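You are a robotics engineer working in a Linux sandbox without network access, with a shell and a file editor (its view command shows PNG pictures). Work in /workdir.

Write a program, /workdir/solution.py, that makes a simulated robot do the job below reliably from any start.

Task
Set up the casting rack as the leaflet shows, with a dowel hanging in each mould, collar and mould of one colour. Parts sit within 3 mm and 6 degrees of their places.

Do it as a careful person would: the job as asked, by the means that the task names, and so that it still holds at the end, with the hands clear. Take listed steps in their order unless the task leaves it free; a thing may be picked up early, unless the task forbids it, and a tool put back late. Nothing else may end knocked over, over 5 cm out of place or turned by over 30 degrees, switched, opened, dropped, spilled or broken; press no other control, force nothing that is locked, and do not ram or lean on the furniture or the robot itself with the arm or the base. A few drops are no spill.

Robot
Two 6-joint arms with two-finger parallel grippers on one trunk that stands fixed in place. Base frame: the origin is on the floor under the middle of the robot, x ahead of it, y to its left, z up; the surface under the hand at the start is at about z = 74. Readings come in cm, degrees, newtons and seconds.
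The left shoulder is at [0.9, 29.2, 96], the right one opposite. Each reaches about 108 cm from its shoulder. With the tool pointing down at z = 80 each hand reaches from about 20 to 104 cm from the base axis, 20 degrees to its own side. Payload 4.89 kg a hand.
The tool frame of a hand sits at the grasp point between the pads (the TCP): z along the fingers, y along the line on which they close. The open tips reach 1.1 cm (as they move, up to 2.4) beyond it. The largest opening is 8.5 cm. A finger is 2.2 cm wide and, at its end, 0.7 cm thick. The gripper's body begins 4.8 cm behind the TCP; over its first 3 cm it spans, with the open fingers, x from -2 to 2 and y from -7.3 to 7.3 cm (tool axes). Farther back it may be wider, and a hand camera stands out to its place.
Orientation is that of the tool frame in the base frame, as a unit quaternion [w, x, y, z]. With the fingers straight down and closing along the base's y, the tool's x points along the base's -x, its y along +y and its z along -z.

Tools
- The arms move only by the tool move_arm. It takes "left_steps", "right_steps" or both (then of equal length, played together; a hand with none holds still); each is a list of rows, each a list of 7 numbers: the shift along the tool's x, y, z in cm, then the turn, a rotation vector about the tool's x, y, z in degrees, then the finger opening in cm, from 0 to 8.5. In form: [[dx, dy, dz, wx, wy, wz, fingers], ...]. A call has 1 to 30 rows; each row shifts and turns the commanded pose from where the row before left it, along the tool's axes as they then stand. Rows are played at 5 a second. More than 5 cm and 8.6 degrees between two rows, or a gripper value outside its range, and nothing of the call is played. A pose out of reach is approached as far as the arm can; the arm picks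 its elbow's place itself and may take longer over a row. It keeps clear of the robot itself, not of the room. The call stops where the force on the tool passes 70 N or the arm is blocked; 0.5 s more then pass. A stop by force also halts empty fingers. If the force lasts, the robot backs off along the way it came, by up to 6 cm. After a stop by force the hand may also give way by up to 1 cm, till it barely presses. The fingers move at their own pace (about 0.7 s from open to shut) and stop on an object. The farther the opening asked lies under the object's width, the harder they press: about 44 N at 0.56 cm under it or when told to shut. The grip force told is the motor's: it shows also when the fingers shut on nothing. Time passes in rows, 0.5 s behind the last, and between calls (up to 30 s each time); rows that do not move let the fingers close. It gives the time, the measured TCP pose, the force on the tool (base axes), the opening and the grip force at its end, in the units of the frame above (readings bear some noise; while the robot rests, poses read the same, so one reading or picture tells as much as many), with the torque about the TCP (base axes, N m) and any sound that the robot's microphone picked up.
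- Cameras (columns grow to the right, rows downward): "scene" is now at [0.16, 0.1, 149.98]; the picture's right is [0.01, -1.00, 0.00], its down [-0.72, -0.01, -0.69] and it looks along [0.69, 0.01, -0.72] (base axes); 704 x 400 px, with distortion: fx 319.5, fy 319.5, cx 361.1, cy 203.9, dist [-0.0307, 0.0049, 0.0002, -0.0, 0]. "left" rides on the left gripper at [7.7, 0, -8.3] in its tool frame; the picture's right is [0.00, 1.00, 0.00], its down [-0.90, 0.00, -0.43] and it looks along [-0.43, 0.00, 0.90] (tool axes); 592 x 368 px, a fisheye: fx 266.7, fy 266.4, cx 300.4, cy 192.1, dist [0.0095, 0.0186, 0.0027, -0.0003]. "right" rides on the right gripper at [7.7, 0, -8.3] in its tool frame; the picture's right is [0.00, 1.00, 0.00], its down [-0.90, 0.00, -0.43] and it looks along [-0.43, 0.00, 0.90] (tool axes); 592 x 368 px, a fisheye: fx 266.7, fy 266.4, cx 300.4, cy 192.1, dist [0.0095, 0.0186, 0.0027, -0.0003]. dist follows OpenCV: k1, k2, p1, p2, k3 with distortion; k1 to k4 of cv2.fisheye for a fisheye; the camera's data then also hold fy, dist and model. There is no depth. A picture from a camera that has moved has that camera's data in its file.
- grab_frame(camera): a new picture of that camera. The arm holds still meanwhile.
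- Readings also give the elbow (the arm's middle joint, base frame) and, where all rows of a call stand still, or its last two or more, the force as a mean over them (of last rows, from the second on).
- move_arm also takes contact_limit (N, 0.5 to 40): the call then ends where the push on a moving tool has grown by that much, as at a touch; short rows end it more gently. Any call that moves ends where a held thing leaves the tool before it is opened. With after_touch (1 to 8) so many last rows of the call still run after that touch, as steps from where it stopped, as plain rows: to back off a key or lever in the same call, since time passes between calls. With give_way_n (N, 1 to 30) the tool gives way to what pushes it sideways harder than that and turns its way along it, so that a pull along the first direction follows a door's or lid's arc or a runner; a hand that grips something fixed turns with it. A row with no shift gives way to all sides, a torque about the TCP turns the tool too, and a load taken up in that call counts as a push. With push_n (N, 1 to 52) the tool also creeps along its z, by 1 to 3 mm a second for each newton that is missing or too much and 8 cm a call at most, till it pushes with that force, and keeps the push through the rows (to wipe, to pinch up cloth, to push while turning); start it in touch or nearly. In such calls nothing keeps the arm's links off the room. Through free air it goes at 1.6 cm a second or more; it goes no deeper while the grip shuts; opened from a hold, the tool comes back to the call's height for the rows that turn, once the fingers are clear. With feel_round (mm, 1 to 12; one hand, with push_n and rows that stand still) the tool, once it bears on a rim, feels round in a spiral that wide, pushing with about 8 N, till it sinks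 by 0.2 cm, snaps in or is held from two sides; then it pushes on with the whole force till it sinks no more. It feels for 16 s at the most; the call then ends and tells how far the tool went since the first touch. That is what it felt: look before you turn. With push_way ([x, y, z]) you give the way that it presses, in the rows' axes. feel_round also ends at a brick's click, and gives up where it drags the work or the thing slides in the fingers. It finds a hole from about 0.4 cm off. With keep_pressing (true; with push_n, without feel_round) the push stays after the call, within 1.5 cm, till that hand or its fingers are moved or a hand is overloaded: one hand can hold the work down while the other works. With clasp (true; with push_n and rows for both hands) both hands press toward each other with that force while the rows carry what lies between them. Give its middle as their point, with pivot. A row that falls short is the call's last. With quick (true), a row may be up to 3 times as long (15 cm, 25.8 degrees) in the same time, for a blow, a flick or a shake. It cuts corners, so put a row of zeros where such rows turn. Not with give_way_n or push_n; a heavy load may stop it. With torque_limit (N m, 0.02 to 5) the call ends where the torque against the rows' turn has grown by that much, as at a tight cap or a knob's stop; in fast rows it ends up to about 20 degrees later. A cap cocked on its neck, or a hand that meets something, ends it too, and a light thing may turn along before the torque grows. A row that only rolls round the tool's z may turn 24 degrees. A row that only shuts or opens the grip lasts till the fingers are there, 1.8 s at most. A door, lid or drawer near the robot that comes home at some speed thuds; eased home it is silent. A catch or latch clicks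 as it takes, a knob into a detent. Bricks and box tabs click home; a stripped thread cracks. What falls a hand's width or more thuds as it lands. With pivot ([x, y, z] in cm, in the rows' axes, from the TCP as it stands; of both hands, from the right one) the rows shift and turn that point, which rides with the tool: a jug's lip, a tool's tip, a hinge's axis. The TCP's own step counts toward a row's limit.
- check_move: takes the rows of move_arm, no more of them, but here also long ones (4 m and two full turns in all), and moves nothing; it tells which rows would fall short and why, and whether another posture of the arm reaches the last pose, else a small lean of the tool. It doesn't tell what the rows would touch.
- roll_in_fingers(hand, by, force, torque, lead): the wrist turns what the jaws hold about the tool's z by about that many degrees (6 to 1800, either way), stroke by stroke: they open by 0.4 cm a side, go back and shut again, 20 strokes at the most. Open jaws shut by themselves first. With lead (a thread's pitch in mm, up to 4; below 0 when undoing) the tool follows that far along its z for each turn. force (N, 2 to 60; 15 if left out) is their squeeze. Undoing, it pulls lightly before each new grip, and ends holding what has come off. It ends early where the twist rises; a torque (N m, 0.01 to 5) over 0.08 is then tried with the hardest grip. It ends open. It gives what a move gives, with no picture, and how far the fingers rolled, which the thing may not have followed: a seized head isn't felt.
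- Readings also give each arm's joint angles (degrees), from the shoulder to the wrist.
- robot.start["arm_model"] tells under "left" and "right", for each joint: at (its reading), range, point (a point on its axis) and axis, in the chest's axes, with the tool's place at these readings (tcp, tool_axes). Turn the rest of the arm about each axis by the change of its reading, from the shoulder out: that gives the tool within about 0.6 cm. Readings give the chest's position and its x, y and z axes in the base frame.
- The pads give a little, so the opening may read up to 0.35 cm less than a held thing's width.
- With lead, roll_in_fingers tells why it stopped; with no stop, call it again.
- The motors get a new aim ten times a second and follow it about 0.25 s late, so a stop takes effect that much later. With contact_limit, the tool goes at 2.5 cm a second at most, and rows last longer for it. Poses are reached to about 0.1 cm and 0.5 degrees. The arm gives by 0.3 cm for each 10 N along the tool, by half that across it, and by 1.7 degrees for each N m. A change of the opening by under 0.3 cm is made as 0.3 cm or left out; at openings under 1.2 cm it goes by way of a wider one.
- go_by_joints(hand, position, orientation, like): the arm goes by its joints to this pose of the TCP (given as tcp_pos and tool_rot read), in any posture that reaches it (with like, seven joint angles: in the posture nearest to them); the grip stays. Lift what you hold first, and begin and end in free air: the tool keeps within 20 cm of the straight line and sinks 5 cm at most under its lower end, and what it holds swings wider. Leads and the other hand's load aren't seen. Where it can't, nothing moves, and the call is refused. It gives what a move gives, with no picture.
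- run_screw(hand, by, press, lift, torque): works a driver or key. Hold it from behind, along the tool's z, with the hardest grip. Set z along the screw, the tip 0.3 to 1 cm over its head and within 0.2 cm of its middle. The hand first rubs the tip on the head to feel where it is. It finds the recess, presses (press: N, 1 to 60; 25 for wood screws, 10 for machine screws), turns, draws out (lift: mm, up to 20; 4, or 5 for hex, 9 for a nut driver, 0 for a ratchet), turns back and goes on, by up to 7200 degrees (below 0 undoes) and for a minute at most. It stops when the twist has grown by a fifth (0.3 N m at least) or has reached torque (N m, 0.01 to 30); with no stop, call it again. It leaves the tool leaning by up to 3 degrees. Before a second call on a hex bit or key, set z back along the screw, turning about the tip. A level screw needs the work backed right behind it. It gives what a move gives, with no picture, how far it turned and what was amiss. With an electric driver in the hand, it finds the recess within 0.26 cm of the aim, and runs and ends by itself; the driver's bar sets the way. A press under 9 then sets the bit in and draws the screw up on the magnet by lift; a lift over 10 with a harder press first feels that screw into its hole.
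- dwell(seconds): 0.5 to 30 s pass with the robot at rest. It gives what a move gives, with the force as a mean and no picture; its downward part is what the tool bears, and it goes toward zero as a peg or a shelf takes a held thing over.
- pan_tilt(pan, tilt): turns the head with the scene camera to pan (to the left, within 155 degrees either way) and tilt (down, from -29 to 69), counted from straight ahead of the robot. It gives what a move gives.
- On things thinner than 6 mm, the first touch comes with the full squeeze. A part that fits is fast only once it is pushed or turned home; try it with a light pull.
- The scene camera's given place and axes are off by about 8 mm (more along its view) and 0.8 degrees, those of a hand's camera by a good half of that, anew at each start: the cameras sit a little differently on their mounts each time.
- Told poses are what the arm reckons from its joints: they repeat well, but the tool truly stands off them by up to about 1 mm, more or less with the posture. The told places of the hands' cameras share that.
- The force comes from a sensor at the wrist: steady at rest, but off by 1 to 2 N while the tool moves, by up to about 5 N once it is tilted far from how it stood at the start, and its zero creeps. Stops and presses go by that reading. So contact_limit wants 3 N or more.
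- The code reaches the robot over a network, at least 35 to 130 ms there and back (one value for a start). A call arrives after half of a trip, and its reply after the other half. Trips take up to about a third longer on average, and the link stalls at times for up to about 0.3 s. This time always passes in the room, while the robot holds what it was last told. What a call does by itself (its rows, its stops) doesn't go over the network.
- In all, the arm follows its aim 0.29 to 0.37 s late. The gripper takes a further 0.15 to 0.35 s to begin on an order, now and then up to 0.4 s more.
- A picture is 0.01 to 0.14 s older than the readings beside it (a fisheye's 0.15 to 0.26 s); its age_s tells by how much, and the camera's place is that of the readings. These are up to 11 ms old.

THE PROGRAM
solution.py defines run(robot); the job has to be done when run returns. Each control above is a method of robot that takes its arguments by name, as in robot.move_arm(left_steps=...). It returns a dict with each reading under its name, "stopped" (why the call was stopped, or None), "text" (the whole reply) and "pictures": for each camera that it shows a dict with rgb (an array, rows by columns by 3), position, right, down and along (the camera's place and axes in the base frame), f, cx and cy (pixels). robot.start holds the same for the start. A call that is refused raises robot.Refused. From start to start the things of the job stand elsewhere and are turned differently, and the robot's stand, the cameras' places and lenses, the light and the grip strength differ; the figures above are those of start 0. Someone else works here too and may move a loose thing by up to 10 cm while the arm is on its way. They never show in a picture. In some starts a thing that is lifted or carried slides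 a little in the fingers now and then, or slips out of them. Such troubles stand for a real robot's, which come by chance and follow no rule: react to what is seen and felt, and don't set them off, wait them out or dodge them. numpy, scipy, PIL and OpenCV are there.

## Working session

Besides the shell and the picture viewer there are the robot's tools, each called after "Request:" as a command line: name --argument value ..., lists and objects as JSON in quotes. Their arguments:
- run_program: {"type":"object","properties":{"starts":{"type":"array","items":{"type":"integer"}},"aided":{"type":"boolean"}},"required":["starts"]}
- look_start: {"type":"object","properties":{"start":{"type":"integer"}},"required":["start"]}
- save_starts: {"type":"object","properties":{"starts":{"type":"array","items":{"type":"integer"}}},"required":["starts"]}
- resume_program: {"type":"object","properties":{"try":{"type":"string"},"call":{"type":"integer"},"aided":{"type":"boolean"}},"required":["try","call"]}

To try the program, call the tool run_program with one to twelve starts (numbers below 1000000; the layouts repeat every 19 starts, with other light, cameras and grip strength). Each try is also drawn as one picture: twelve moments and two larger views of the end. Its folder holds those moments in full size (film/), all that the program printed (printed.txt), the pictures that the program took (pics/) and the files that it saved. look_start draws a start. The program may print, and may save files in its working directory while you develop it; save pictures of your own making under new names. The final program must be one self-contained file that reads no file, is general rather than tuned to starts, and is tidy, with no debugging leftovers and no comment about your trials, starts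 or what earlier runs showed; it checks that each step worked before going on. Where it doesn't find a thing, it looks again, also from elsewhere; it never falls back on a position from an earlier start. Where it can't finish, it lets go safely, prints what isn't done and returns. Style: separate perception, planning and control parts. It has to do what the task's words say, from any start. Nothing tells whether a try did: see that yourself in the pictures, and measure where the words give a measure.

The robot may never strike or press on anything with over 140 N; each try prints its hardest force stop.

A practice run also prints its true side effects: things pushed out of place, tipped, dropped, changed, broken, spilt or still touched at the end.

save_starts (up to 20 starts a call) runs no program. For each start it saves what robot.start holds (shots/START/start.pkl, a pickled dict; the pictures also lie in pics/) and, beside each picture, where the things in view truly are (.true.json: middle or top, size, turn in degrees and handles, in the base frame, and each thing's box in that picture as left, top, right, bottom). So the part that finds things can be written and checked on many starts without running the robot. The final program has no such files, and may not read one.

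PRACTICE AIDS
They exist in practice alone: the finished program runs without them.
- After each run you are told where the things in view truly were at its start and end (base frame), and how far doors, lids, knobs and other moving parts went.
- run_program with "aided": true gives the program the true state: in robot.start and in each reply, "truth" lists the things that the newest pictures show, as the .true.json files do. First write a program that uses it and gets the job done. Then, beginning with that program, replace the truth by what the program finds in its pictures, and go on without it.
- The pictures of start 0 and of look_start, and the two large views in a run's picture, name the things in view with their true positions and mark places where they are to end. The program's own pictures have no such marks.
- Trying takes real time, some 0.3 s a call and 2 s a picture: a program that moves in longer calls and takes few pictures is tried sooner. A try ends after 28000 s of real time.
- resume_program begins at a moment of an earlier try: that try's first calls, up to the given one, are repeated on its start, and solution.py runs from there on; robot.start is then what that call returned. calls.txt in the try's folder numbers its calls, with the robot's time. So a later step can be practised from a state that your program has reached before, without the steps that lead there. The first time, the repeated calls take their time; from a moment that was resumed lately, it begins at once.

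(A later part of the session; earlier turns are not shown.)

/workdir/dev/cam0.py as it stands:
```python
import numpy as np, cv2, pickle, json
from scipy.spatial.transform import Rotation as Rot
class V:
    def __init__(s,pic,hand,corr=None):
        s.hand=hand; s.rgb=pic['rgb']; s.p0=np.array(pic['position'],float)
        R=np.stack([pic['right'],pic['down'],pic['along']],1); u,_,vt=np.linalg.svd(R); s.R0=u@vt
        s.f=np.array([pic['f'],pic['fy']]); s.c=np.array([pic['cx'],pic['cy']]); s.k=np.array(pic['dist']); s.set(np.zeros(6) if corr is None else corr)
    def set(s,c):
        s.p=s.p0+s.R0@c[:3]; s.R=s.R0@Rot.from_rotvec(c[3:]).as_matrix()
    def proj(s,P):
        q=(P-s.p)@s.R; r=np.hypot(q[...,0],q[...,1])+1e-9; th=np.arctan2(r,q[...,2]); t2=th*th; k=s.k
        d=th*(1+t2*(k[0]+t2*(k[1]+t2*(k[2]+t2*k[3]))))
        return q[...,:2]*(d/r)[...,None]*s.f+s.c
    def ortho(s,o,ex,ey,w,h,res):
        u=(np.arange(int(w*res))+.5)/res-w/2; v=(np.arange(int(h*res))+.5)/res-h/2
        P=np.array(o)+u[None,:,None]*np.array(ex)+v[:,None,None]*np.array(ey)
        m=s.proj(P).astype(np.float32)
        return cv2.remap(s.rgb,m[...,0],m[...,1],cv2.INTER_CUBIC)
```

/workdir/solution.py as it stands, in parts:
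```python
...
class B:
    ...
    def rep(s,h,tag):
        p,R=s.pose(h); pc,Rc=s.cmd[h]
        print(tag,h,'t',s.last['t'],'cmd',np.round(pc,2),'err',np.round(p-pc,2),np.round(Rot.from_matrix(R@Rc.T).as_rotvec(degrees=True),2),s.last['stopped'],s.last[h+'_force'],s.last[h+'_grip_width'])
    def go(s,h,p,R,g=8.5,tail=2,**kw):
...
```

View /workdir/v/a.png

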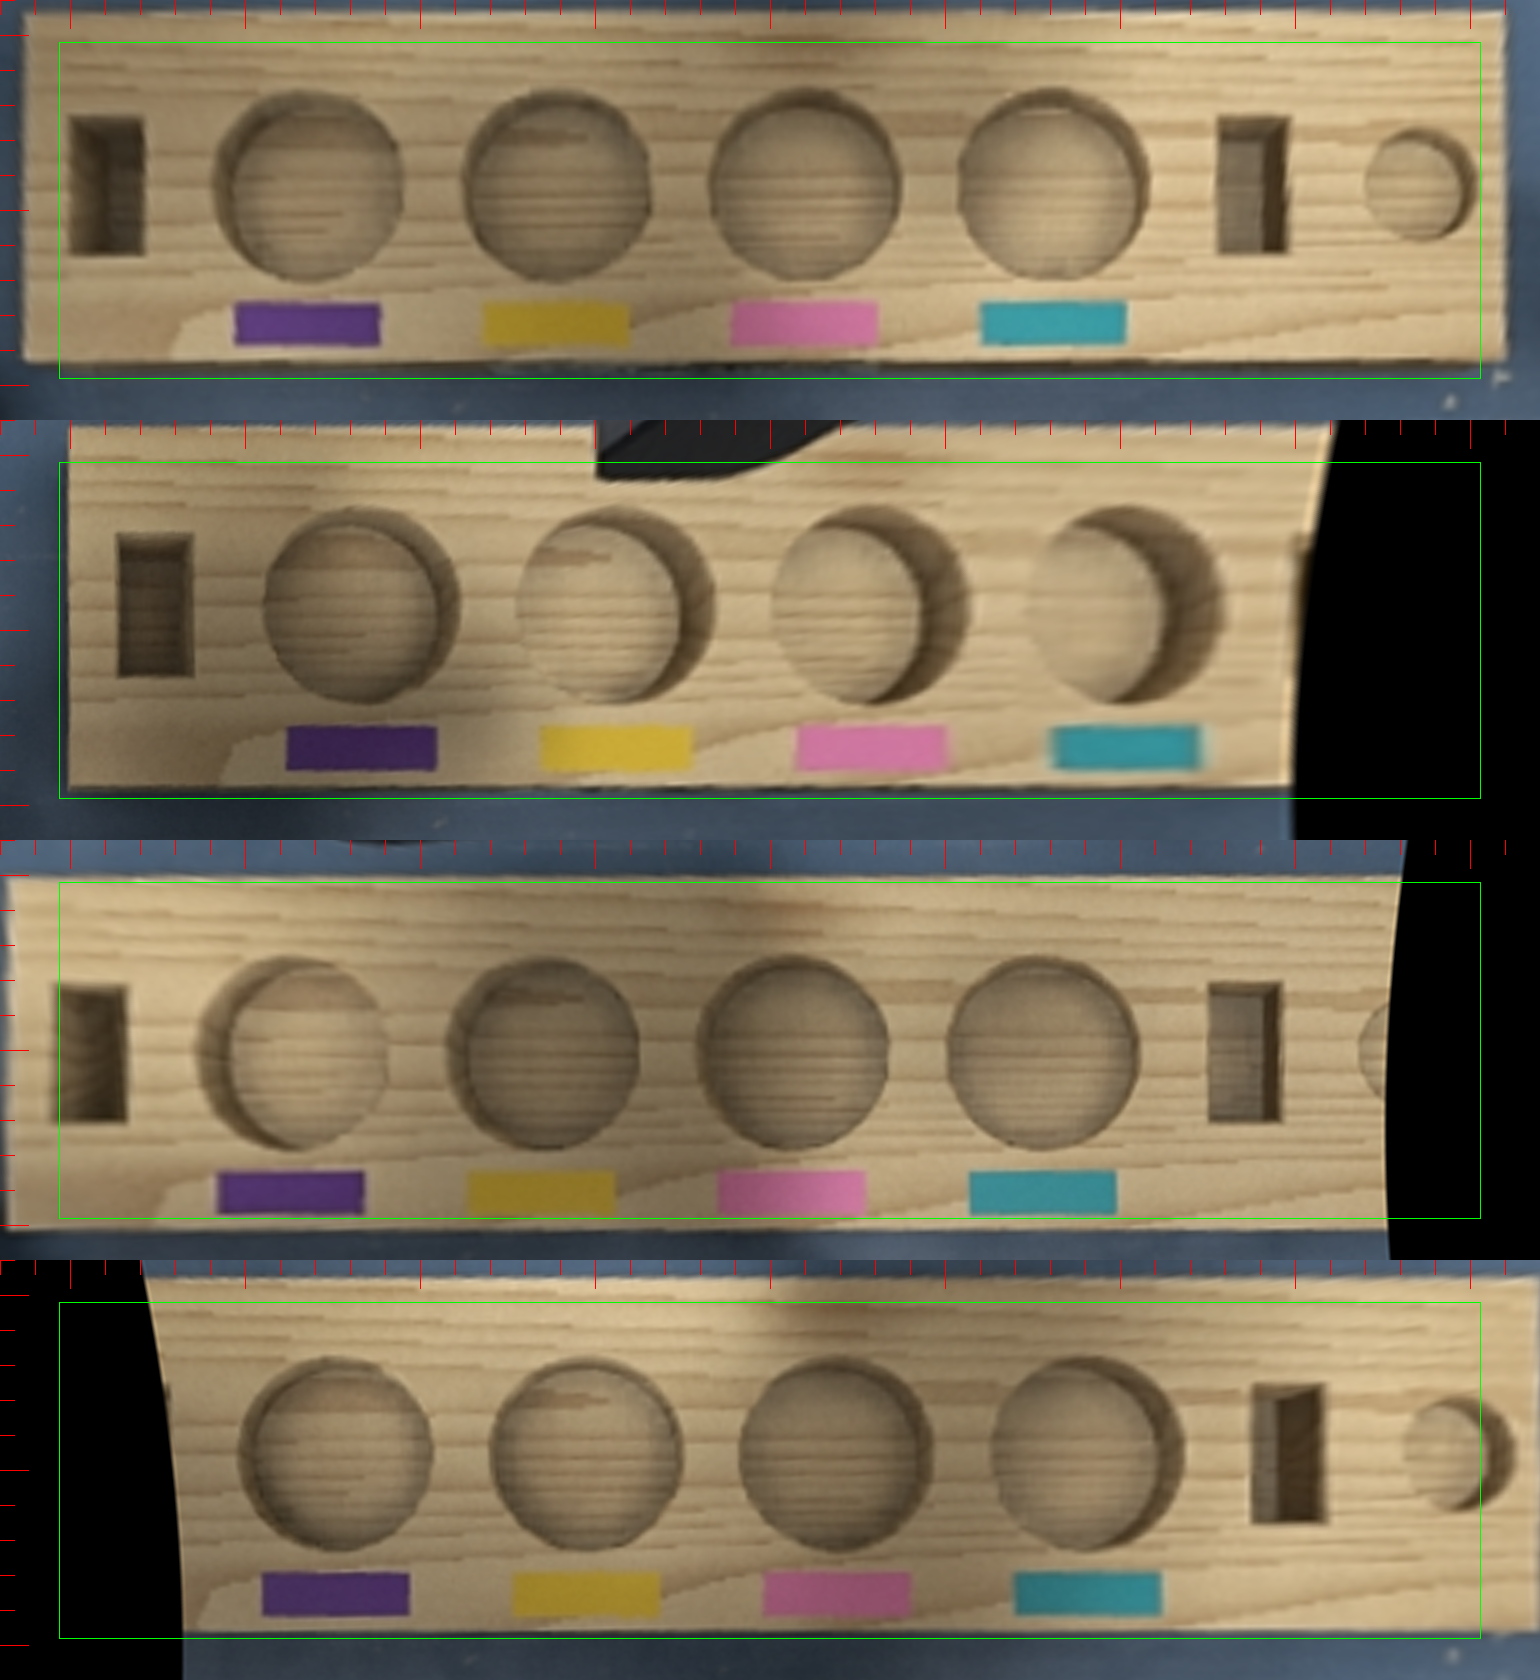

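```bash
cd /workdir; mkdir -p src
cat > src/10_geometry.py <<'E'
# ---------------------------------------------------------------------------
# Geometry
# ---------------------------------------------------------------------------

EX, EY, EZ = np.eye(3)


def turn(vector):
    """Rotation matrix of a rotation vector in radians."""
    return cv2.Rodrigues(np.asarray(vector, float))[0]


def turn_vector(matrix):
    return Rotation.from_matrix(matrix).as_rotvec()


def about(axis, degrees):
    return turn(axis * np.radians(degrees))


def angle_between(a, b):
    return float(np.degrees(np.arctan2(np.linalg.norm(np.cross(a, b)), np.dot(a, b))))


def wrap(degrees, period=360.0):
    return (degrees + period / 2) % period - period / 2


def unit(vectors):
    return vectors / (np.linalg.norm(vectors, axis=-1, keepdims=True) + 1e-12)


class Pose:
    """A rigid placement: position p (cm) and rotation matrix R."""

    def __init__(self, p=(0.0, 0.0, 0.0), R=np.eye(3)):
        self.p = np.array(p, float)
        self.R = R

    @staticmethod
    def flat(x, y, z, yaw=0.0):
        return Pose((x, y, z), about(EZ, yaw))

    def __mul__(self, other):
        return Pose(self.R @ other.p + self.p, self.R @ other.R)

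    def inverse(self):
        return Pose(-self.R.T @ self.p, self.R.T)

    def to_world(self, points):
        return np.asarray(points, float) @ self.R.T + self.p

    def to_local(self, points):
        return (np.asarray(points, float) - self.p) @ self.R

    def shifted(self, shift):
        return Pose(self.p + shift, self.R)

    def nudged(self, step):
        """Shifted by step[:3] (cm) and turned by step[3:] (degrees) in its own axes."""
        return self * Pose(step[:3], turn(np.radians(step[3:])))

    def step_to(self, other):
        """The step for which self.nudged(step) equals other."""
        return np.r_[self.to_local(other.p), np.degrees(turn_vector(self.R.T @ other.R))]

    def toward(self, other, share):
        return self.nudged(self.step_to(other) * share)

    @property
    def yaw(self):
        return float(np.degrees(np.arctan2(self.R[1, 0], self.R[0, 0])))

    @property
    def tilt(self):
        return angle_between(self.R[:, 2], EZ)


def slab_span(origin, direction, low, high):
    """Where rays enter and leave the space between two parallel planes."""
    direction = np.where(np.abs(direction) < 1e-9, 1e-9, direction)
    a, b = (low - origin) / direction, (high - origin) / direction
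    return np.minimum(a, b), np.maximum(a, b)


class Box:
    """A solid block between two corners."""

    def __init__(self, low, high):
        self.low, self.high = np.minimum(low, high).astype(float), np.maximum(low, high).astype(float)

    def distance(self, points):
        excess = np.maximum(self.low - points, points - self.high)
        return np.linalg.norm(np.maximum(excess, 0), axis=-1) + np.minimum(excess.max(-1), 0)

    def hides(self, points, eye, margin):
        enter, leave = slab_span(points, eye - points, self.low - margin, self.high + margin)
        return np.maximum(enter.max(-1), 0) < np.minimum(leave.min(-1), 1)

    def surface(self, spacing):
        axes = [np.linspace(a, b, int(np.ceil((b - a) / spacing)) + 1) for a, b in zip(self.low, self.high)]
        grid = np.stack(np.meshgrid(*axes), -1).reshape(-1, 3)
        return grid[self.distance(grid) > -1e-6]


class Rod:
    """A solid cylinder along z."""

    def __init__(self, radius, bottom, top):
        self.radius, self.bottom, self.top = radius, bottom, top

    def distance(self, points):
        side = np.hypot(points[..., 0], points[..., 1]) - self.radius
        end = np.maximum(self.bottom - points[..., 2], points[..., 2] - self.top)
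        return np.hypot(np.maximum(side, 0), np.maximum(end, 0)) + np.minimum(np.maximum(side, end), 0)

    def hides(self, points, eye, margin):
        ray = eye - points
        a = (ray[:, :2] ** 2).sum(1) + 1e-12
        middle = -(ray[:, :2] * points[:, :2]).sum(1) / a
        square = middle ** 2 - ((points[:, :2] ** 2).sum(1) - (self.radius + margin) ** 2) / a
        half = np.sqrt(np.maximum(square, 0))
        enter, leave = slab_span(points[:, 2], ray[:, 2], self.bottom - margin, self.top + margin)
        return np.maximum(np.maximum(enter, middle - half), 0) < np.minimum(np.minimum(leave, middle + half), 1)

    def surface(self, spacing):
        count = max(6, int(np.ceil(2 * np.pi * self.radius / spacing)))
        angles = np.arange(count) * 2 * np.pi / count
        heights = np.linspace(self.bottom, self.top, int(np.ceil((self.top - self.bottom) / spacing)) + 1)
        return np.array([(self.radius * np.cos(a), self.radius * np.sin(a), z) for z in heights for a in angles])


def line(a, b, count):
    """Samples of a straight edge, as rows of point and tangent."""
    a, b = np.array(a, float), np.array(b, float)
    share = np.linspace(0.5, count - 0.5, count)[:, None] / count
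    return np.hstack([a + share * (b - a), np.tile(unit(b - a), (count, 1))])


def ring(x, z, radius, count):
    angles = (np.arange(count) + 0.5) * 2 * np.pi / count
    c, s, zero = np.cos(angles), np.sin(angles), np.zeros(count)
    return np.stack([x + radius * c, radius * s, zero + z, -s, c, zero], 1)


def oblong(x, y, z, length, width, along, across):
    a, b, c, d = [(x + i * length / 2, y + j * width / 2, z) for i, j in ((-1, -1), (1, -1), (1, 1), (-1, 1))]
    return np.vstack([line(a, b, along), line(b, c, across), line(c, d, along), line(d, a, across)])


def block_edges(length, width, height, along, across, up):
    posts = [line((i * length / 2, j * width / 2, 0), (i * length / 2, j * width / 2, height), up)
             for i in (-1, 1) for j in (-1, 1)]
    return np.vstack([oblong(0, 0, z, length, width, along, across) for z in (0, height)] + posts)


def flanks(eye, radius, bottom, top, count):
    """The two outlines of a cylinder along z, as seen from the eye."""
    spread = np.arccos(min(1.0, radius / max(np.hypot(eye[0], eye[1]), 1e-9)))
    angles = np.arctan2(eye[1], eye[0]) + np.array([-spread, spread])
    return np.vstack([line((x, y, bottom), (x, y, top), count)
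                      for x, y in zip(radius * np.cos(angles), radius * np.sin(angles))])
E
cat > dev/ba.py <<'E'
"""dev bundle adjustment with free shape dimensions"""
import numpy as np, cv2, pickle
from scipy.spatial.transform import Rotation
exec(open('src/10_geometry.py').read())
from cam0 import V
def prep(v):
    im=cv2.GaussianBlur(v.rgb.astype(np.float32),(0,0),0.6)
    v.gx=cv2.Sobel(im,cv2.CV_32F,1,0,ksize=3)/8; v.gy=cv2.Sobel(im,cv2.CV_32F,0,1,ksize=3)/8; v.im=im
def match(v,u,n,r):
    s=np.arange(-r-.5,r+.51,.5); t=np.stack([-n[:,1],n[:,0]],1); d=0
    for k in(-1,0,1):
        m=(u[:,None]+s[None,:,None]*n[:,None]+k*t[:,None]).astype(np.float32)
        d=d+cv2.remap(v.gx,m[...,0],m[...,1],cv2.INTER_CUBIC)*n[:,0,None,None]+cv2.remap(v.gy,m[...,0],m[...,1],cv2.INTER_CUBIC)*n[:,1,None,None]
    g=np.linalg.norm(d,axis=2)/3
    pk=(g[:,1:-1]>=g[:,:-2])&(g[:,1:-1]>g[:,2:])
    sc=pk*np.sqrt(g[:,1:-1])*np.exp(-.5*(s[1:-1]/(.7*r))**2)
    i=sc.argmax(1)+1; a=np.arange(len(u)); l,c,rr=g[a,i-1],g[a,i],g[a,i+1]
    off=s[i]+.25*(l-rr)/np.minimum(l-2*c+rr,-1e-6)
    return off,np.where(sc.max(1)>0,c,0)
def finger_solids(g):
    tip=min(2.4,1.1+np.sqrt(5.715**2-(3.76-(8.5-g)/2)**2)-4.3)
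    return [Box((-1.1,s*g/2,tip),(1.1,s*(g/2+1.5),tip-3.8)) for s in(-1,1)]+[Box((-1.9,s*(g/2-.5),tip-3.6),(1.9,s*(g/2+3),tip-7)) for s in(-1,1)]
MOUNT=Pose((7.68,0,-8.35),Rotation.from_euler('ZXZ',[-90,25.43,180],degrees=True).as_matrix())
def load(path):
    vs=[]
    for c,r,p in pickle.load(open(path,'rb')):
        v=V(p,c); prep(v); v.g=r[c+'_grip_width']; v.r=r; v.tool=Pose(v.p0,v.R0)*MOUNT.inverse(); v.e=np.zeros(6); vs.append(v)
    return vs
def setcam(v,D,e=None):
    c=np.array([D[v.hand[0]+str(i)] for i in range(6)])+(v.e if e is None else e); c[3:]=np.radians(c[3:]); v.set(c)
def samples(v,D,bodies):
    out=[];vis=[]
    B=[b(D) for b in bodies]
    for pose,edges,sol in B:
        e=edges(pose.to_local(v.p)); out.append(np.hstack([pose.to_world(e[:,:3]),e[:,3:]@pose.R.T]))
    return np.vstack(out),B
def visible(v,E,B):
    P=E[:,:3]; ok=np.ones(len(P),bool); Q=P+unit(v.p-P)*0.15
    for pose,_,sol in B:
        for s in sol: ok&=~s.hides(pose.to_local(Q),pose.to_local(v.p),-0.01)
    for s in finger_solids(v.g): ok&=~s.hides(v.tool.to_local(P),v.tool.to_local(v.p),0.3)
    u=v.proj(P); ok&=(u[:,0]>5)&(u[:,0]<586)&(u[:,1]>5)&(u[:,1]<362)&(np.linalg.norm(u-v.c,axis=1)<285)
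    return ok
def solve(vs,D,free,bodies,ranges,sig=(0.07,0.15),maxd=40,verbose=True):
    for r in ranges:
        nf=len(free); N=nf+6*len(vs); H=np.eye(N)*1e-3; g=np.zeros(N); allr=[]
        for k,v in enumerate(vs):
            setcam(v,D); E,B=samples(v,D,bodies); ok=visible(v,E,B)&(np.linalg.norm(E[:,:3]-v.p,axis=1)<maxd)
            W=np.diag(1/np.repeat(sig,3)**2); j=slice(nf+6*k,nf+6*k+6); H[j,j]+=W; g[j]-=W@v.e
            if ok.sum()<5: v.draw=None; continue
            u=v.proj(E[ok,:3]); t=unit(v.proj(E[ok,:3]+.01*E[ok,3:])-u); n=np.stack([t[:,1],-t[:,0]],1)
            off,st=match(v,u,n,r); w=np.clip(st/6,0,1)**2*(st>1.5)/(1+(off/(.3*r))**2)/0.7**2
            v.draw=(u,n,off,w); allr.append(off[w>.3])
            J=np.zeros((len(u),N))
            for i,f in enumerate(free):
                D2=dict(D); D2[f]+=1e-3; setcam(v,D2); J[:,i]=((v.proj(samples(v,D2,bodies)[0][ok,:3])-u)*n).sum(1)/1e-3
            for i in range(6):
                e=v.e.copy(); e[i]+=1e-3; setcam(v,D,e); J[:,nf+6*k+i]=((v.proj(E[ok,:3])-u)*n).sum(1)/1e-3
            setcam(v,D); H+=J.T@(J*w[:,None]); g+=J.T@(w*off)
        d=np.linalg.solve(H,g)
        for i,f in enumerate(free): D[f]+=d[i]
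        for k,v in enumerate(vs): v.e+=d[nf+6*k:nf+6*k+6]
    a=np.concatenate(allr); sd=np.sqrt(np.diag(np.linalg.inv(H)))
    if verbose: print('med',np.median(np.abs(a)).round(3),len(a),' '.join(f'{f}={D[f]:.3f}({sd[i]:.3f})' for i,f in enumerate(free)))
def draw(v,box=None,sc=3):
    im=cv2.resize(v.rgb[...,::-1],None,fx=sc,fy=sc,interpolation=cv2.INTER_CUBIC)
    if v.draw is not None:
        u,n,off,w=v.draw
        for a,ww in zip(u,w): cv2.circle(im,tuple(np.round((a+.5)*sc-.5).astype(int).tolist()),1,(0,255,0) if ww>.3 else (0,0,255),-1)
    if box is not None:
        x,y,w,h=[int(a*sc) for a in box]; im=cv2.copyMakeBorder(im,600,600,600,600,0)[y+600-h//2:y+600-h//2+h,x+600-w//2:x+600-w//2+w]
    return im[::-1,::-1]
E
cat > dev/m1.py <<'E'
from ba import *
vs=load('runs/004_start1/log.pkl'); use=vs[:16]+vs[32:44]
D=dict(bx=75.8,by=5.2,bz=74.,ba=-91.,L=40.6,W=9.6,H=2.2,c=-2.3,pitch=6.8,ly=-3.8,lw=4.,lh=1.2,lc=-2.3,rr=2.65,s=15.7,sw=2.1,sh=3.9,vx=18.,vr=1.55)
D.update({h+str(i):0. for h in'lr' for i in range(6)}); D['l2']=.9
def base(full):
  def f(D):
    e=[block_edges(D['L'],D['W'],D['H'],60,16,2)]+[oblong(D['lc']+k*D['pitch'],D['ly'],D['H'],D['lw'],D['lh'],6,2) for k in(-1.5,-.5,.5,1.5)]
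    if full: e+=[ring(D['c']+k*D['pitch'],D['H'],D['rr'],24) for k in(-1.5,-.5,.5,1.5)]+[oblong(D['c']+k*D['s'],0,D['H'],D['sw'],D['sh'],3,6) for k in(-1,1)]+[ring(D['vx'],D['H'],D['vr'],16)]
    e=np.vstack(e)
    return Pose.flat(D['bx'],D['by'],D['bz'],D['ba']),lambda eye:e,[Box((-D['L']/2,-D['W']/2,0),(D['L']/2,D['W']/2,D['H']))]
  return f
cam=[h+str(i) for h in'lr' for i in range(6)]
solve(use,D,cam+['bx','by','ba'],[base(0)],[20,16,12,8,6,4,3,2,2],sig=(0.01,0.02))
solve(use,D,cam+['bx','by','ba','bz','W','H','c','pitch','ly','lw','lh','lc','rr','s','sw','sh','vx','vr'],[base(1)],[3,2,2,2,2])
for v in use: print(v.hand,np.round(v.e,2))
pickle.dump((D,[v.e for v in vs]),open('dev/D1.pkl','wb'))
cv2.imwrite('v/a.png',np.vstack([draw(use[0],sc=2.5),draw(use[18],sc=2.5)]))
E
time python3 dev/m1.py
```

```text
med 0.179 5495 l0=-0.228(0.011) l1=-0.704(0.011) l2=1.007(0.006) l3=-0.168(0.025) l4=0.007(0.024) l5=0.074(0.018) r0=-0.178(0.014) r1=-0.467(0.015) r2=-0.832(0.008) r3=0.428(0.032) r4=-0.252(0.030) r5=0.183(0.019) bx=75.785(0.004) by=5.126(0.005) ba=-91.025(0.018)
med 0.136 8911 l0=-0.176(0.028) l1=-0.671(0.030) l2=0.993(0.057) l3=-0.172(0.047) l4=-0.092(0.056) l5=0.082(0.083) r0=-0.240(0.033) r1=-0.432(0.035) r2=-0.863(0.058) r3=0.439(0.060) r4=-0.150(0.066) r5=0.216(0.086) bx=75.789(0.021) by=5.119(0.021) ba=-91.044(0.081) bz=74.344(0.059) W=9.593(0.004) H=1.899(0.010) c=-2.302(0.006) pitch=6.803(0.002) ly=-3.791(0.003) lw=3.995(0.008) lh=1.194(0.004) lc=-2.313(0.007) rr=2.650(0.002) s=15.689(0.005) sw=1.997(0.008) sh=3.822(0.010) vx=18.006(0.007) vr=1.555(0.004)
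left [ 0.02  0.01  0.   -0.03  0.    0.02]
left [-0.03  0.08 -0.    0.05 -0.03 -0.05]
left [-0.01  0.03  0.03 -0.01 -0.03 -0.06]
left [-0.02  0.06  0.    0.05 -0.03 -0.05]
left [ 0.    0.02 -0.01 -0.02 -0.04 -0.01]
left [ 0.02 -0.03  0.01 -0.03 -0.    0.05]
left [ 0.03 -0.03  0.01  0.   -0.01 -0.  ]
left [-0.   -0.01  0.   -0.01  0.01 -0.01]
left [-0.02 -0.06  0.   -0.    0.04  0.01]
left [-0.02 -0.02 -0.03  0.06  0.01 -0.  ]
left [-0.04 -0.02 -0.    0.08 -0.01 -0.01]
left [-0.02 -0.04 -0.02  0.07  0.02 -0.  ]
left [ 0.02 -0.    0.01 -0.08  0.01  0.02]
left [ 0.05 -0.   -0.01 -0.04  0.04  0.04]
left [ 0.02  0.    0.   -0.06 -0.03  0.05]
left [ 0.01  0.01  0.   -0.03  0.05  0.  ]
right [-0.01  0.01  0.02 -0.02  0.01  0.02]
right [ 0.02 -0.04 -0.03  0.04  0.06 -0.01]
right [ 0.03 -0.09 -0.06  0.04  0.01 -0.02]
right [-0.02 -0.02 -0.04  0.04  0.04  0.  ]
right [-0.03  0.01  0.01  0.04 -0.01 -0.02]
right [-0.03 -0.03 -0.02  0.04 -0.03  0.02]
right [ 0.02  0.02  0.06 -0.08 -0.03  0.  ]
right [ 0.03  0.07  0.04 -0.03  0.03  0.  ]
right [ 0.02  0.06  0.02 -0.07  0.02 -0.02]
right [-0.04 -0.   -0.02  0.   -0.04 -0.01]
right [-0.01  0.02 -0.04 -0.04 -0.04  0.06]
right [ 0.01 -0.01  0.05  0.03 -0.04 -0.02]
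real	0m7.240s
user	0m13.158s
sys	0m0.476s
```

```bash
cd /workdir; cat > dev/m2.py <<'E'
from ba import *
vs=load('runs/004_start1/log.pkl'); D,es=pickle.load(open('dev/D1.pkl','rb'))
for v,e in zip(vs,es): v.e=e; setcam(v,D); v.draw=None
def crop(i,P,s=90):
    v=vs[i]; u=v.proj(np.array(P,float)); return cv2.resize(draw(v,(u[0],u[1],s,s),sc=390/s),(390,390))
T=[(16,(59.1,30.5,76),120),(15,(59.1,30.5,76),120),(3,(84.5,-6.1,75),50),(12,(84.5,-6.1,75),40),(4,(59.1,-8.3,76),110),(12,(59.1,-8.3,76),130),(12,(72.2,-20.6,76),80),(7,(72.2,-20.6,76),100),
(20,(93.3,36.1,81),150),(21,(93.3,36.1,83),90),(19,(93.3,36.1,81),150),(15,(66,20,76),90),(5,(66,19,76),120),(7,(66,-8,76),120),(48,(91,-23,82),160),(49,(91,-23,84),120)]
cv2.imwrite('v/a.png',np.vstack([np.hstack([crop(*t) for t in T[i:i+4]]) for i in range(0,16,4)]))
E
python3 dev/m2.py
```

```text
(no output)
```

View /workdir/v/a.png

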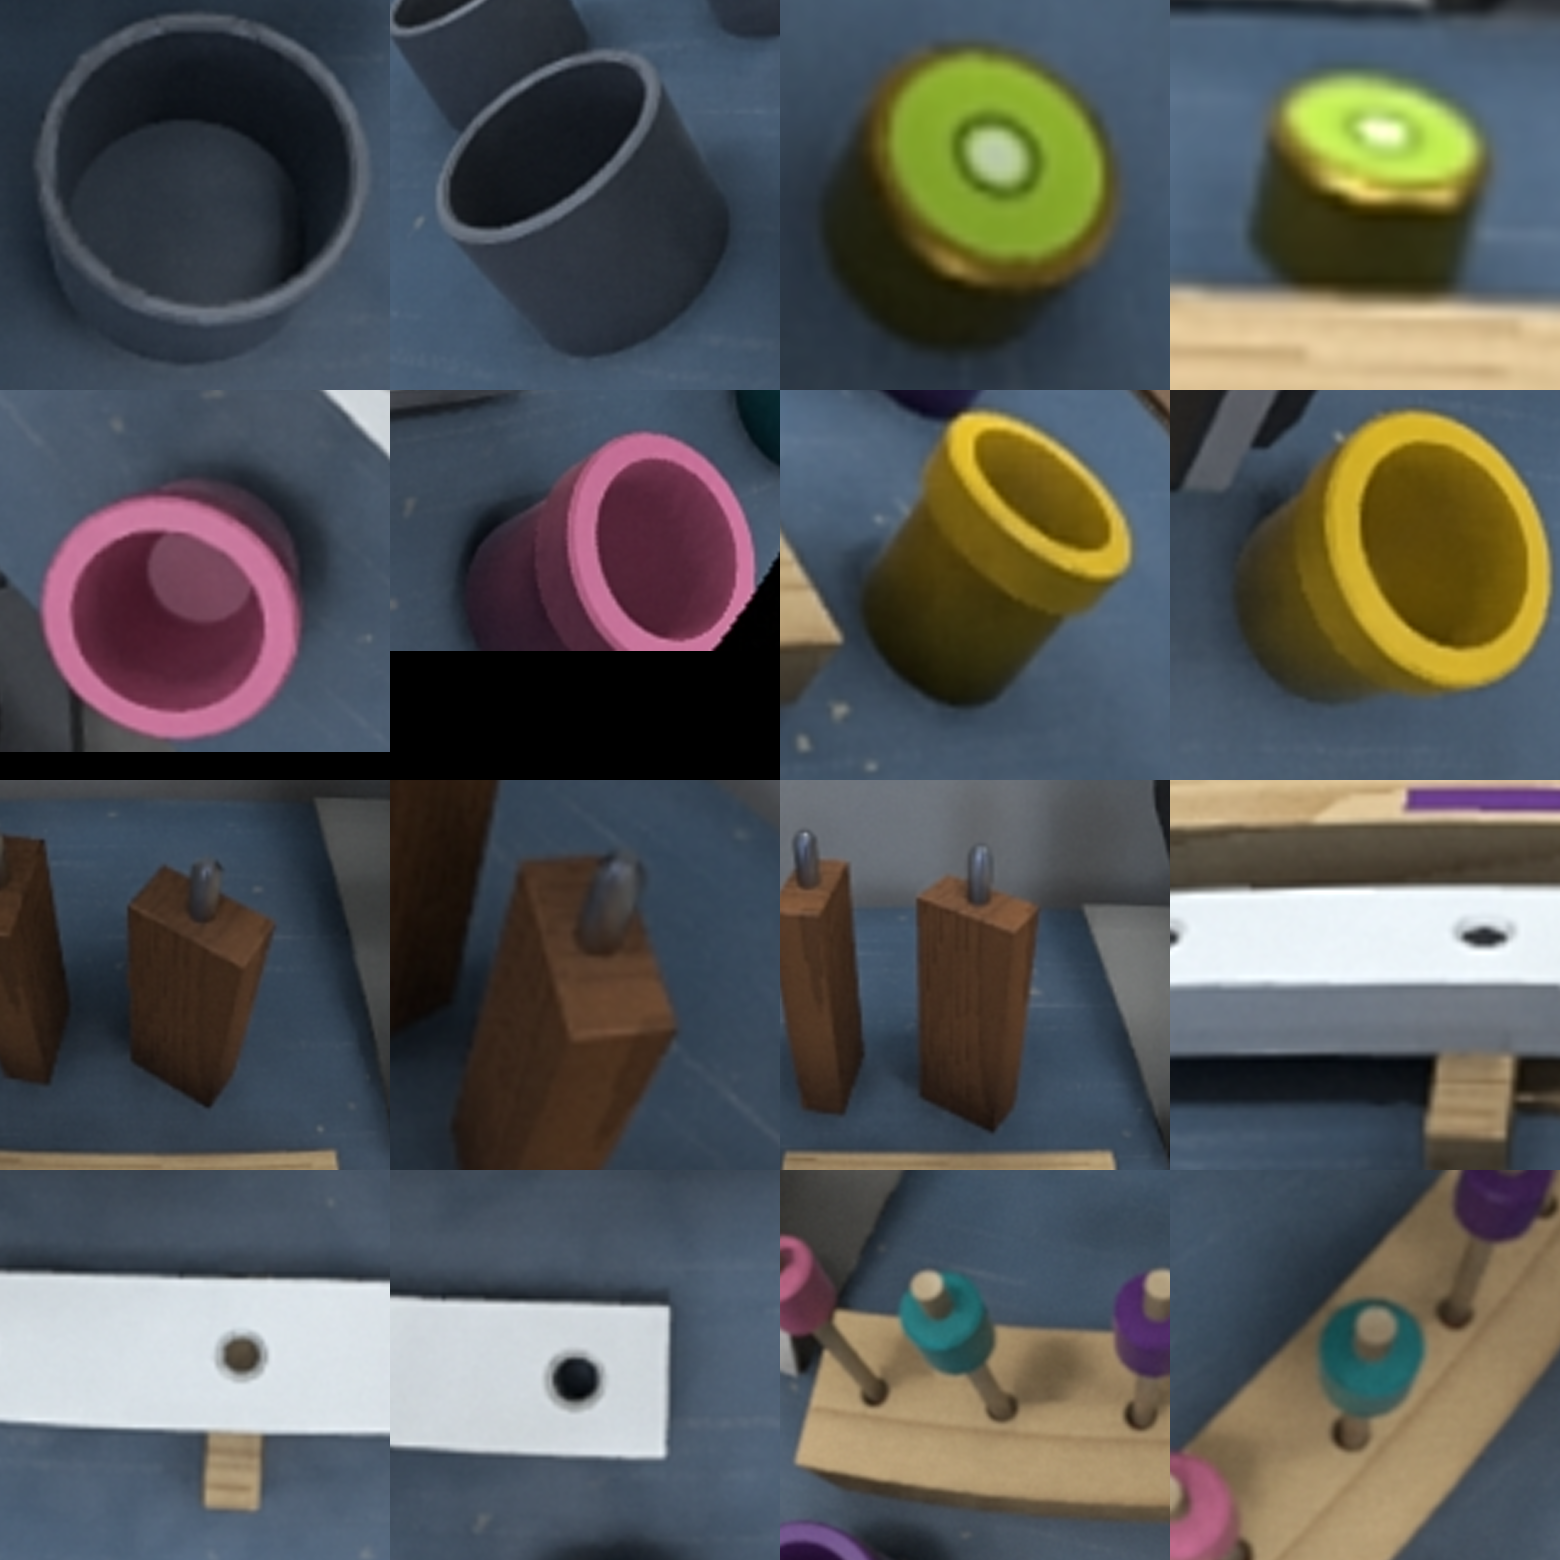

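```bash
cd /workdir; cat > dev/m3.py <<'E'
from ba import *
vs=load('runs/004_start1/log.pkl'); D,es=pickle.load(open('dev/D1.pkl','rb'))
for v,e in zip(vs,es): v.e=e*0; setcam(v,D); v.draw=None
tiles=[]
def crop(i,P,s=90):
    v=vs[i]; u=v.proj(np.array(P,float)); tiles.append(cv2.resize(draw(v,(u[0],u[1],s,s),sc=390/s),(390,390)))
S=(0.03,0.03)
def lathe(n,rings,fl,sol):
    def f(D):
        g=lambda k: D[k] if isinstance(k,str) else k
        return Pose((D[n+'x'],D[n+'y'],D.get(n+'z',74.)),turn([D.get(n+'a',0),D.get(n+'b',0),0])),lambda eye:np.vstack([ring(0,g(z),g(r),32) for z,r in rings]+[flanks(eye,g(r),g(a),g(b),6) for r,a,b in fl]),[Rod(g(r),g(a),g(b)) for r,a,b in sol]
    return f
D.update(j0x=59.1,j0y=30.5,j1x=68.7,j1y=30.3,j2x=65.2,j2y=38.8,jR=2.45,jr=2.25,jH=3.5)
js=[lathe(n,[('jH','jR'),('jH','jr'),(0,'jR')],[('jR',0,'jH')],[('jR',0,'jH')]) for n in('j0','j1','j2')]
solve([vs[i] for i in(5,15,16,17,18)],D,['j0x','j0y','j1x','j1y','j2x','j2y','jR','jr','jH'],js,[2,2,1.5,1.5,1.5],S,22); crop(16,(59.1,30.5,76),120)
D.update(jf=.3); solve([vs[i] for i in(16,17)],D,['jf'],[lambda D:(Pose((D['j0x'],D['j0y'],74)),lambda eye:ring(0,D['jf'],D['jr'],32)[(ring(0,0,1,32)[:,:2]@eye[:2])<0],[])],[3,2,2],S,22)
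D.update(m0x=59.1,m0y=-8.3,m1x=72.2,m1y=-20.6,m2x=62,m2y=-19.7,mR=2.35,mr=1.7,mH=4.8,mh=3.5,mb=2.05)
ms=[lathe(n,[('mH','mR'),('mH','mr'),('mh','mR'),(0,'mb')],[('mR','mh','mH'),('mb',0,'mh')],[('mR','mh','mH'),('mb',0,'mh')]) for n in('m0','m1','m2')]
solve([vs[i] for i in(1,3,4,6,7,10,12,34,35,37,44,45)],D,'m0x m0y m1x m1y m2x m2y mR mr mH mh mb'.split(),ms,[4,3,2,2,2,2],S,25); crop(12,(72.2,-20.6,76),80); crop(7,(72.2,-20.6,76),100)
D.update(vx=84.5,vy=-6.1,vR=1.4,vr=1.15,vH=1.8,vh=1.7,vi=.36)
solve([vs[i] for i in(1,3,4,10,13,14,34,46)],D,'vx vy vR vr vH vh vi'.split(),[lathe('v',[('vH','vr'),('vH','vi'),('vh','vR'),(0,'vR')],[('vR',0,'vh')],[('vR',0,'vh')])],[2,2,1.5,1.5,1.5],S,25); crop(3,(84.5,-6.1,75),50)
D.update(u0x=93.3,u0y=36.1,u0a=146,u1x=94.4,u1y=41.8,u1a=80,uL=1.8,uW=3.6,uH=10.4,pr=.3,pH=11.7)
def up(n):
    return lambda D:(Pose.flat(D[n+'x'],D[n+'y'],74,D[n+'a']),lambda eye:np.vstack([block_edges(D['uL'],D['uW'],D['uH'],4,8,16),flanks(eye,D['pr'],D['uH'],D['pH'],5)]),[Box((-D['uL']/2,-D['uW']/2,0),(D['uL']/2,D['uW']/2,D['uH'])),Rod(D['pr'],D['uH'],D['pH'])])
solve([vs[i] for i in(19,20,21,22)],D,'u0x u0y u0a u1x u1y u1a uL uW uH pr'.split(),[up('u0'),up('u1')],[5,4,3,2,2,2],S,30); crop(20,(93.3,36.1,81),150); crop(21,(93.3,36.1,83),90)
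D.update(cx=65.7,cy=7.3,cz=75.,ca=-90,cL=34.4,cW=2.8,cH=1.2,cs=15.7,cp=6.8,h1=.35,h2=.5,h3=.4,h4=.55,cb=0,cc=0)
def bar(full):
  def f(D):
    e=[block_edges(D['cL'],D['cW'],D['cH'],60,5,2)]
    if full: e+=[ring(k*D['cp'],D['cH'],D['h2'],12) for k in(-1.5,-.5,.5,1.5)]+[ring(k*D['cs'],D['cH'],D['h4'],12) for k in(-1,1)]
    e=np.vstack(e)
    return Pose.flat(D['cx'],D['cy'],D['cz'],D['ca']).nudged(np.array([0,0,0,D['cb'],D['cc'],0])),lambda eye:e,[Box((-D['cL']/2,-D['cW']/2,0),(D['cL']/2,D['cW']/2,D['cH']))]
  return f
solve(vs[:16],D,'cx cy cz ca cL'.split(),[bar(0)],[15,10,8,6,4,3,2],S,30)
solve(vs[:16],D,'cx cy cz ca cb cc cL cW cH cs cp h2 h4'.split(),[bar(1)],[3,2,2,1.5,1.5],S,25); crop(15,(66,20,76),90); crop(7,(66,-8,76),120)
P=bar(1)(D)[0]
for i,x in ((5,-10.2),(7,15.7)):
    tiles.append(vs[i].ortho(P.to_world([x,0,D['cH']]),P.R[:,0],P.R[:,1],1.95,1.95,200)[...,::-1].copy())
    for r in (.3,.4,.5,.6): cv2.ellipse(tiles[-1],(195,195),(int(r*200),)*2,0,0,60,(0,0,255),1)
D.update(dR=.9,dr=.3,dT=11.8,d1=9.2,d2=11.)
ds=[]
for k,(x,y) in enumerate([(90.5,-18.8),(91,-23),(92,-27.3),(92.9,-31.2)]):
    n=f'd{k}'; D.update({n+'x':x,n+'y':y,n+'z':74.5,n+'a':0.,n+'b':0.})
    ds.append(lathe(n,[('dT','dr'),('d2','dR'),('d1','dR')],[('dR','d1','d2'),('dr',3.5,'d1'),('dr','d2','dT')],[('dR','d1','d2'),('dr',0,'dT')]))
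fr=[f'd{k}{c}' for k in range(4) for c in'xyab']
solve([vs[i] for i in(47,48,49,50)],D,fr,ds,[6,5,4,3,3],S,30)
solve([vs[i] for i in(47,48,49,50)],D,fr+'dR dr dT d1 d2'.split(),ds,[4,3,2,2,2],S,30); crop(48,(91,-23,82),160); crop(49,(91,-23,84),120)
cv2.imwrite('v/a.png',np.vstack([np.hstack(tiles[i:i+4]) for i in range(0,12,4)]))
pickle.dump(D,open('dev/D3.pkl','wb'))
E
python3 dev/m3.py
```

```text
med 0.237 733 j0x=59.079(0.015) j0y=30.453(0.016) j1x=68.758(0.019) j1y=30.247(0.016) j2x=65.266(0.018) j2y=38.735(0.021) jR=2.480(0.004) jr=2.210(0.004) jH=3.454(0.014)
med 0.144 30 jf=0.108(0.054)
med 0.287 1893 m0x=59.070(0.013) m0y=-8.323(0.010) m1x=72.175(0.011) m1y=-20.596(0.013) m2x=61.942(0.012) m2y=-19.753(0.013) mR=2.422(0.003) mr=1.825(0.003) mH=4.838(0.015) mh=3.618(0.018) mb=2.075(0.007)
med 0.122 457 vx=84.482(0.021) vy=-6.144(0.019) vR=1.353(0.007) vr=1.162(0.006) vH=1.850(0.022) vh=1.607(0.025) vi=0.288(0.006)
med 0.136 696 u0x=93.398(0.022) u0y=36.037(0.017) u0a=145.774(0.255) u1x=94.534(0.023) u1y=41.742(0.017) u1a=80.092(0.195) uL=1.810(0.009) uW=3.631(0.011) uH=9.868(0.016) pr=0.401(0.007)
med 0.612 1863 cx=65.984(0.009) cy=7.797(0.014) cz=75.850(0.018) ca=-91.045(0.015) cL=34.686(0.030)
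med 0.118 2171 cx=65.995(0.009) cy=7.772(0.009) cz=75.240(0.019) ca=-91.078(0.015) cb=0.393(0.144) cc=-0.057(0.035) cL=34.983(0.028) cW=2.998(0.004) cH=1.336(0.011) cs=15.671(0.013) cp=6.789(0.007) h2=0.355(0.003) h4=0.439(0.005)
med 0.383 1658 d0x=90.214(0.041) d0y=-19.036(0.045) d0a=-0.024(0.004) d0b=0.039(0.004) d1x=91.124(0.030) d1y=-23.008(0.033) d1a=-0.000(0.003) d1b=-0.021(0.002) d2x=91.979(0.032) d2y=-27.085(0.030) d2a=0.027(0.002) d2b=0.004(0.003) d3x=92.785(0.037) d3y=-31.232(0.032) d3a=-0.005(0.003) d3b=0.027(0.003)
med 0.171 1671 d0x=90.306(0.042) d0y=-18.902(0.048) d0a=-0.009(0.004) d0b=0.030(0.003) d1x=91.139(0.032) d1y=-22.977(0.035) d1a=0.004(0.003) d1b=-0.023(0.002) d2x=91.989(0.034) d2y=-27.080(0.031) d2a=0.027(0.002) d2b=0.002(0.003) d3x=92.808(0.040) d3y=-31.247(0.033) d3a=-0.008(0.003) d3b=0.023(0.003) dR=0.888(0.003) dr=0.308(0.002) dT=11.906(0.031) d1=9.218(0.038) d2=10.791(0.034)
```

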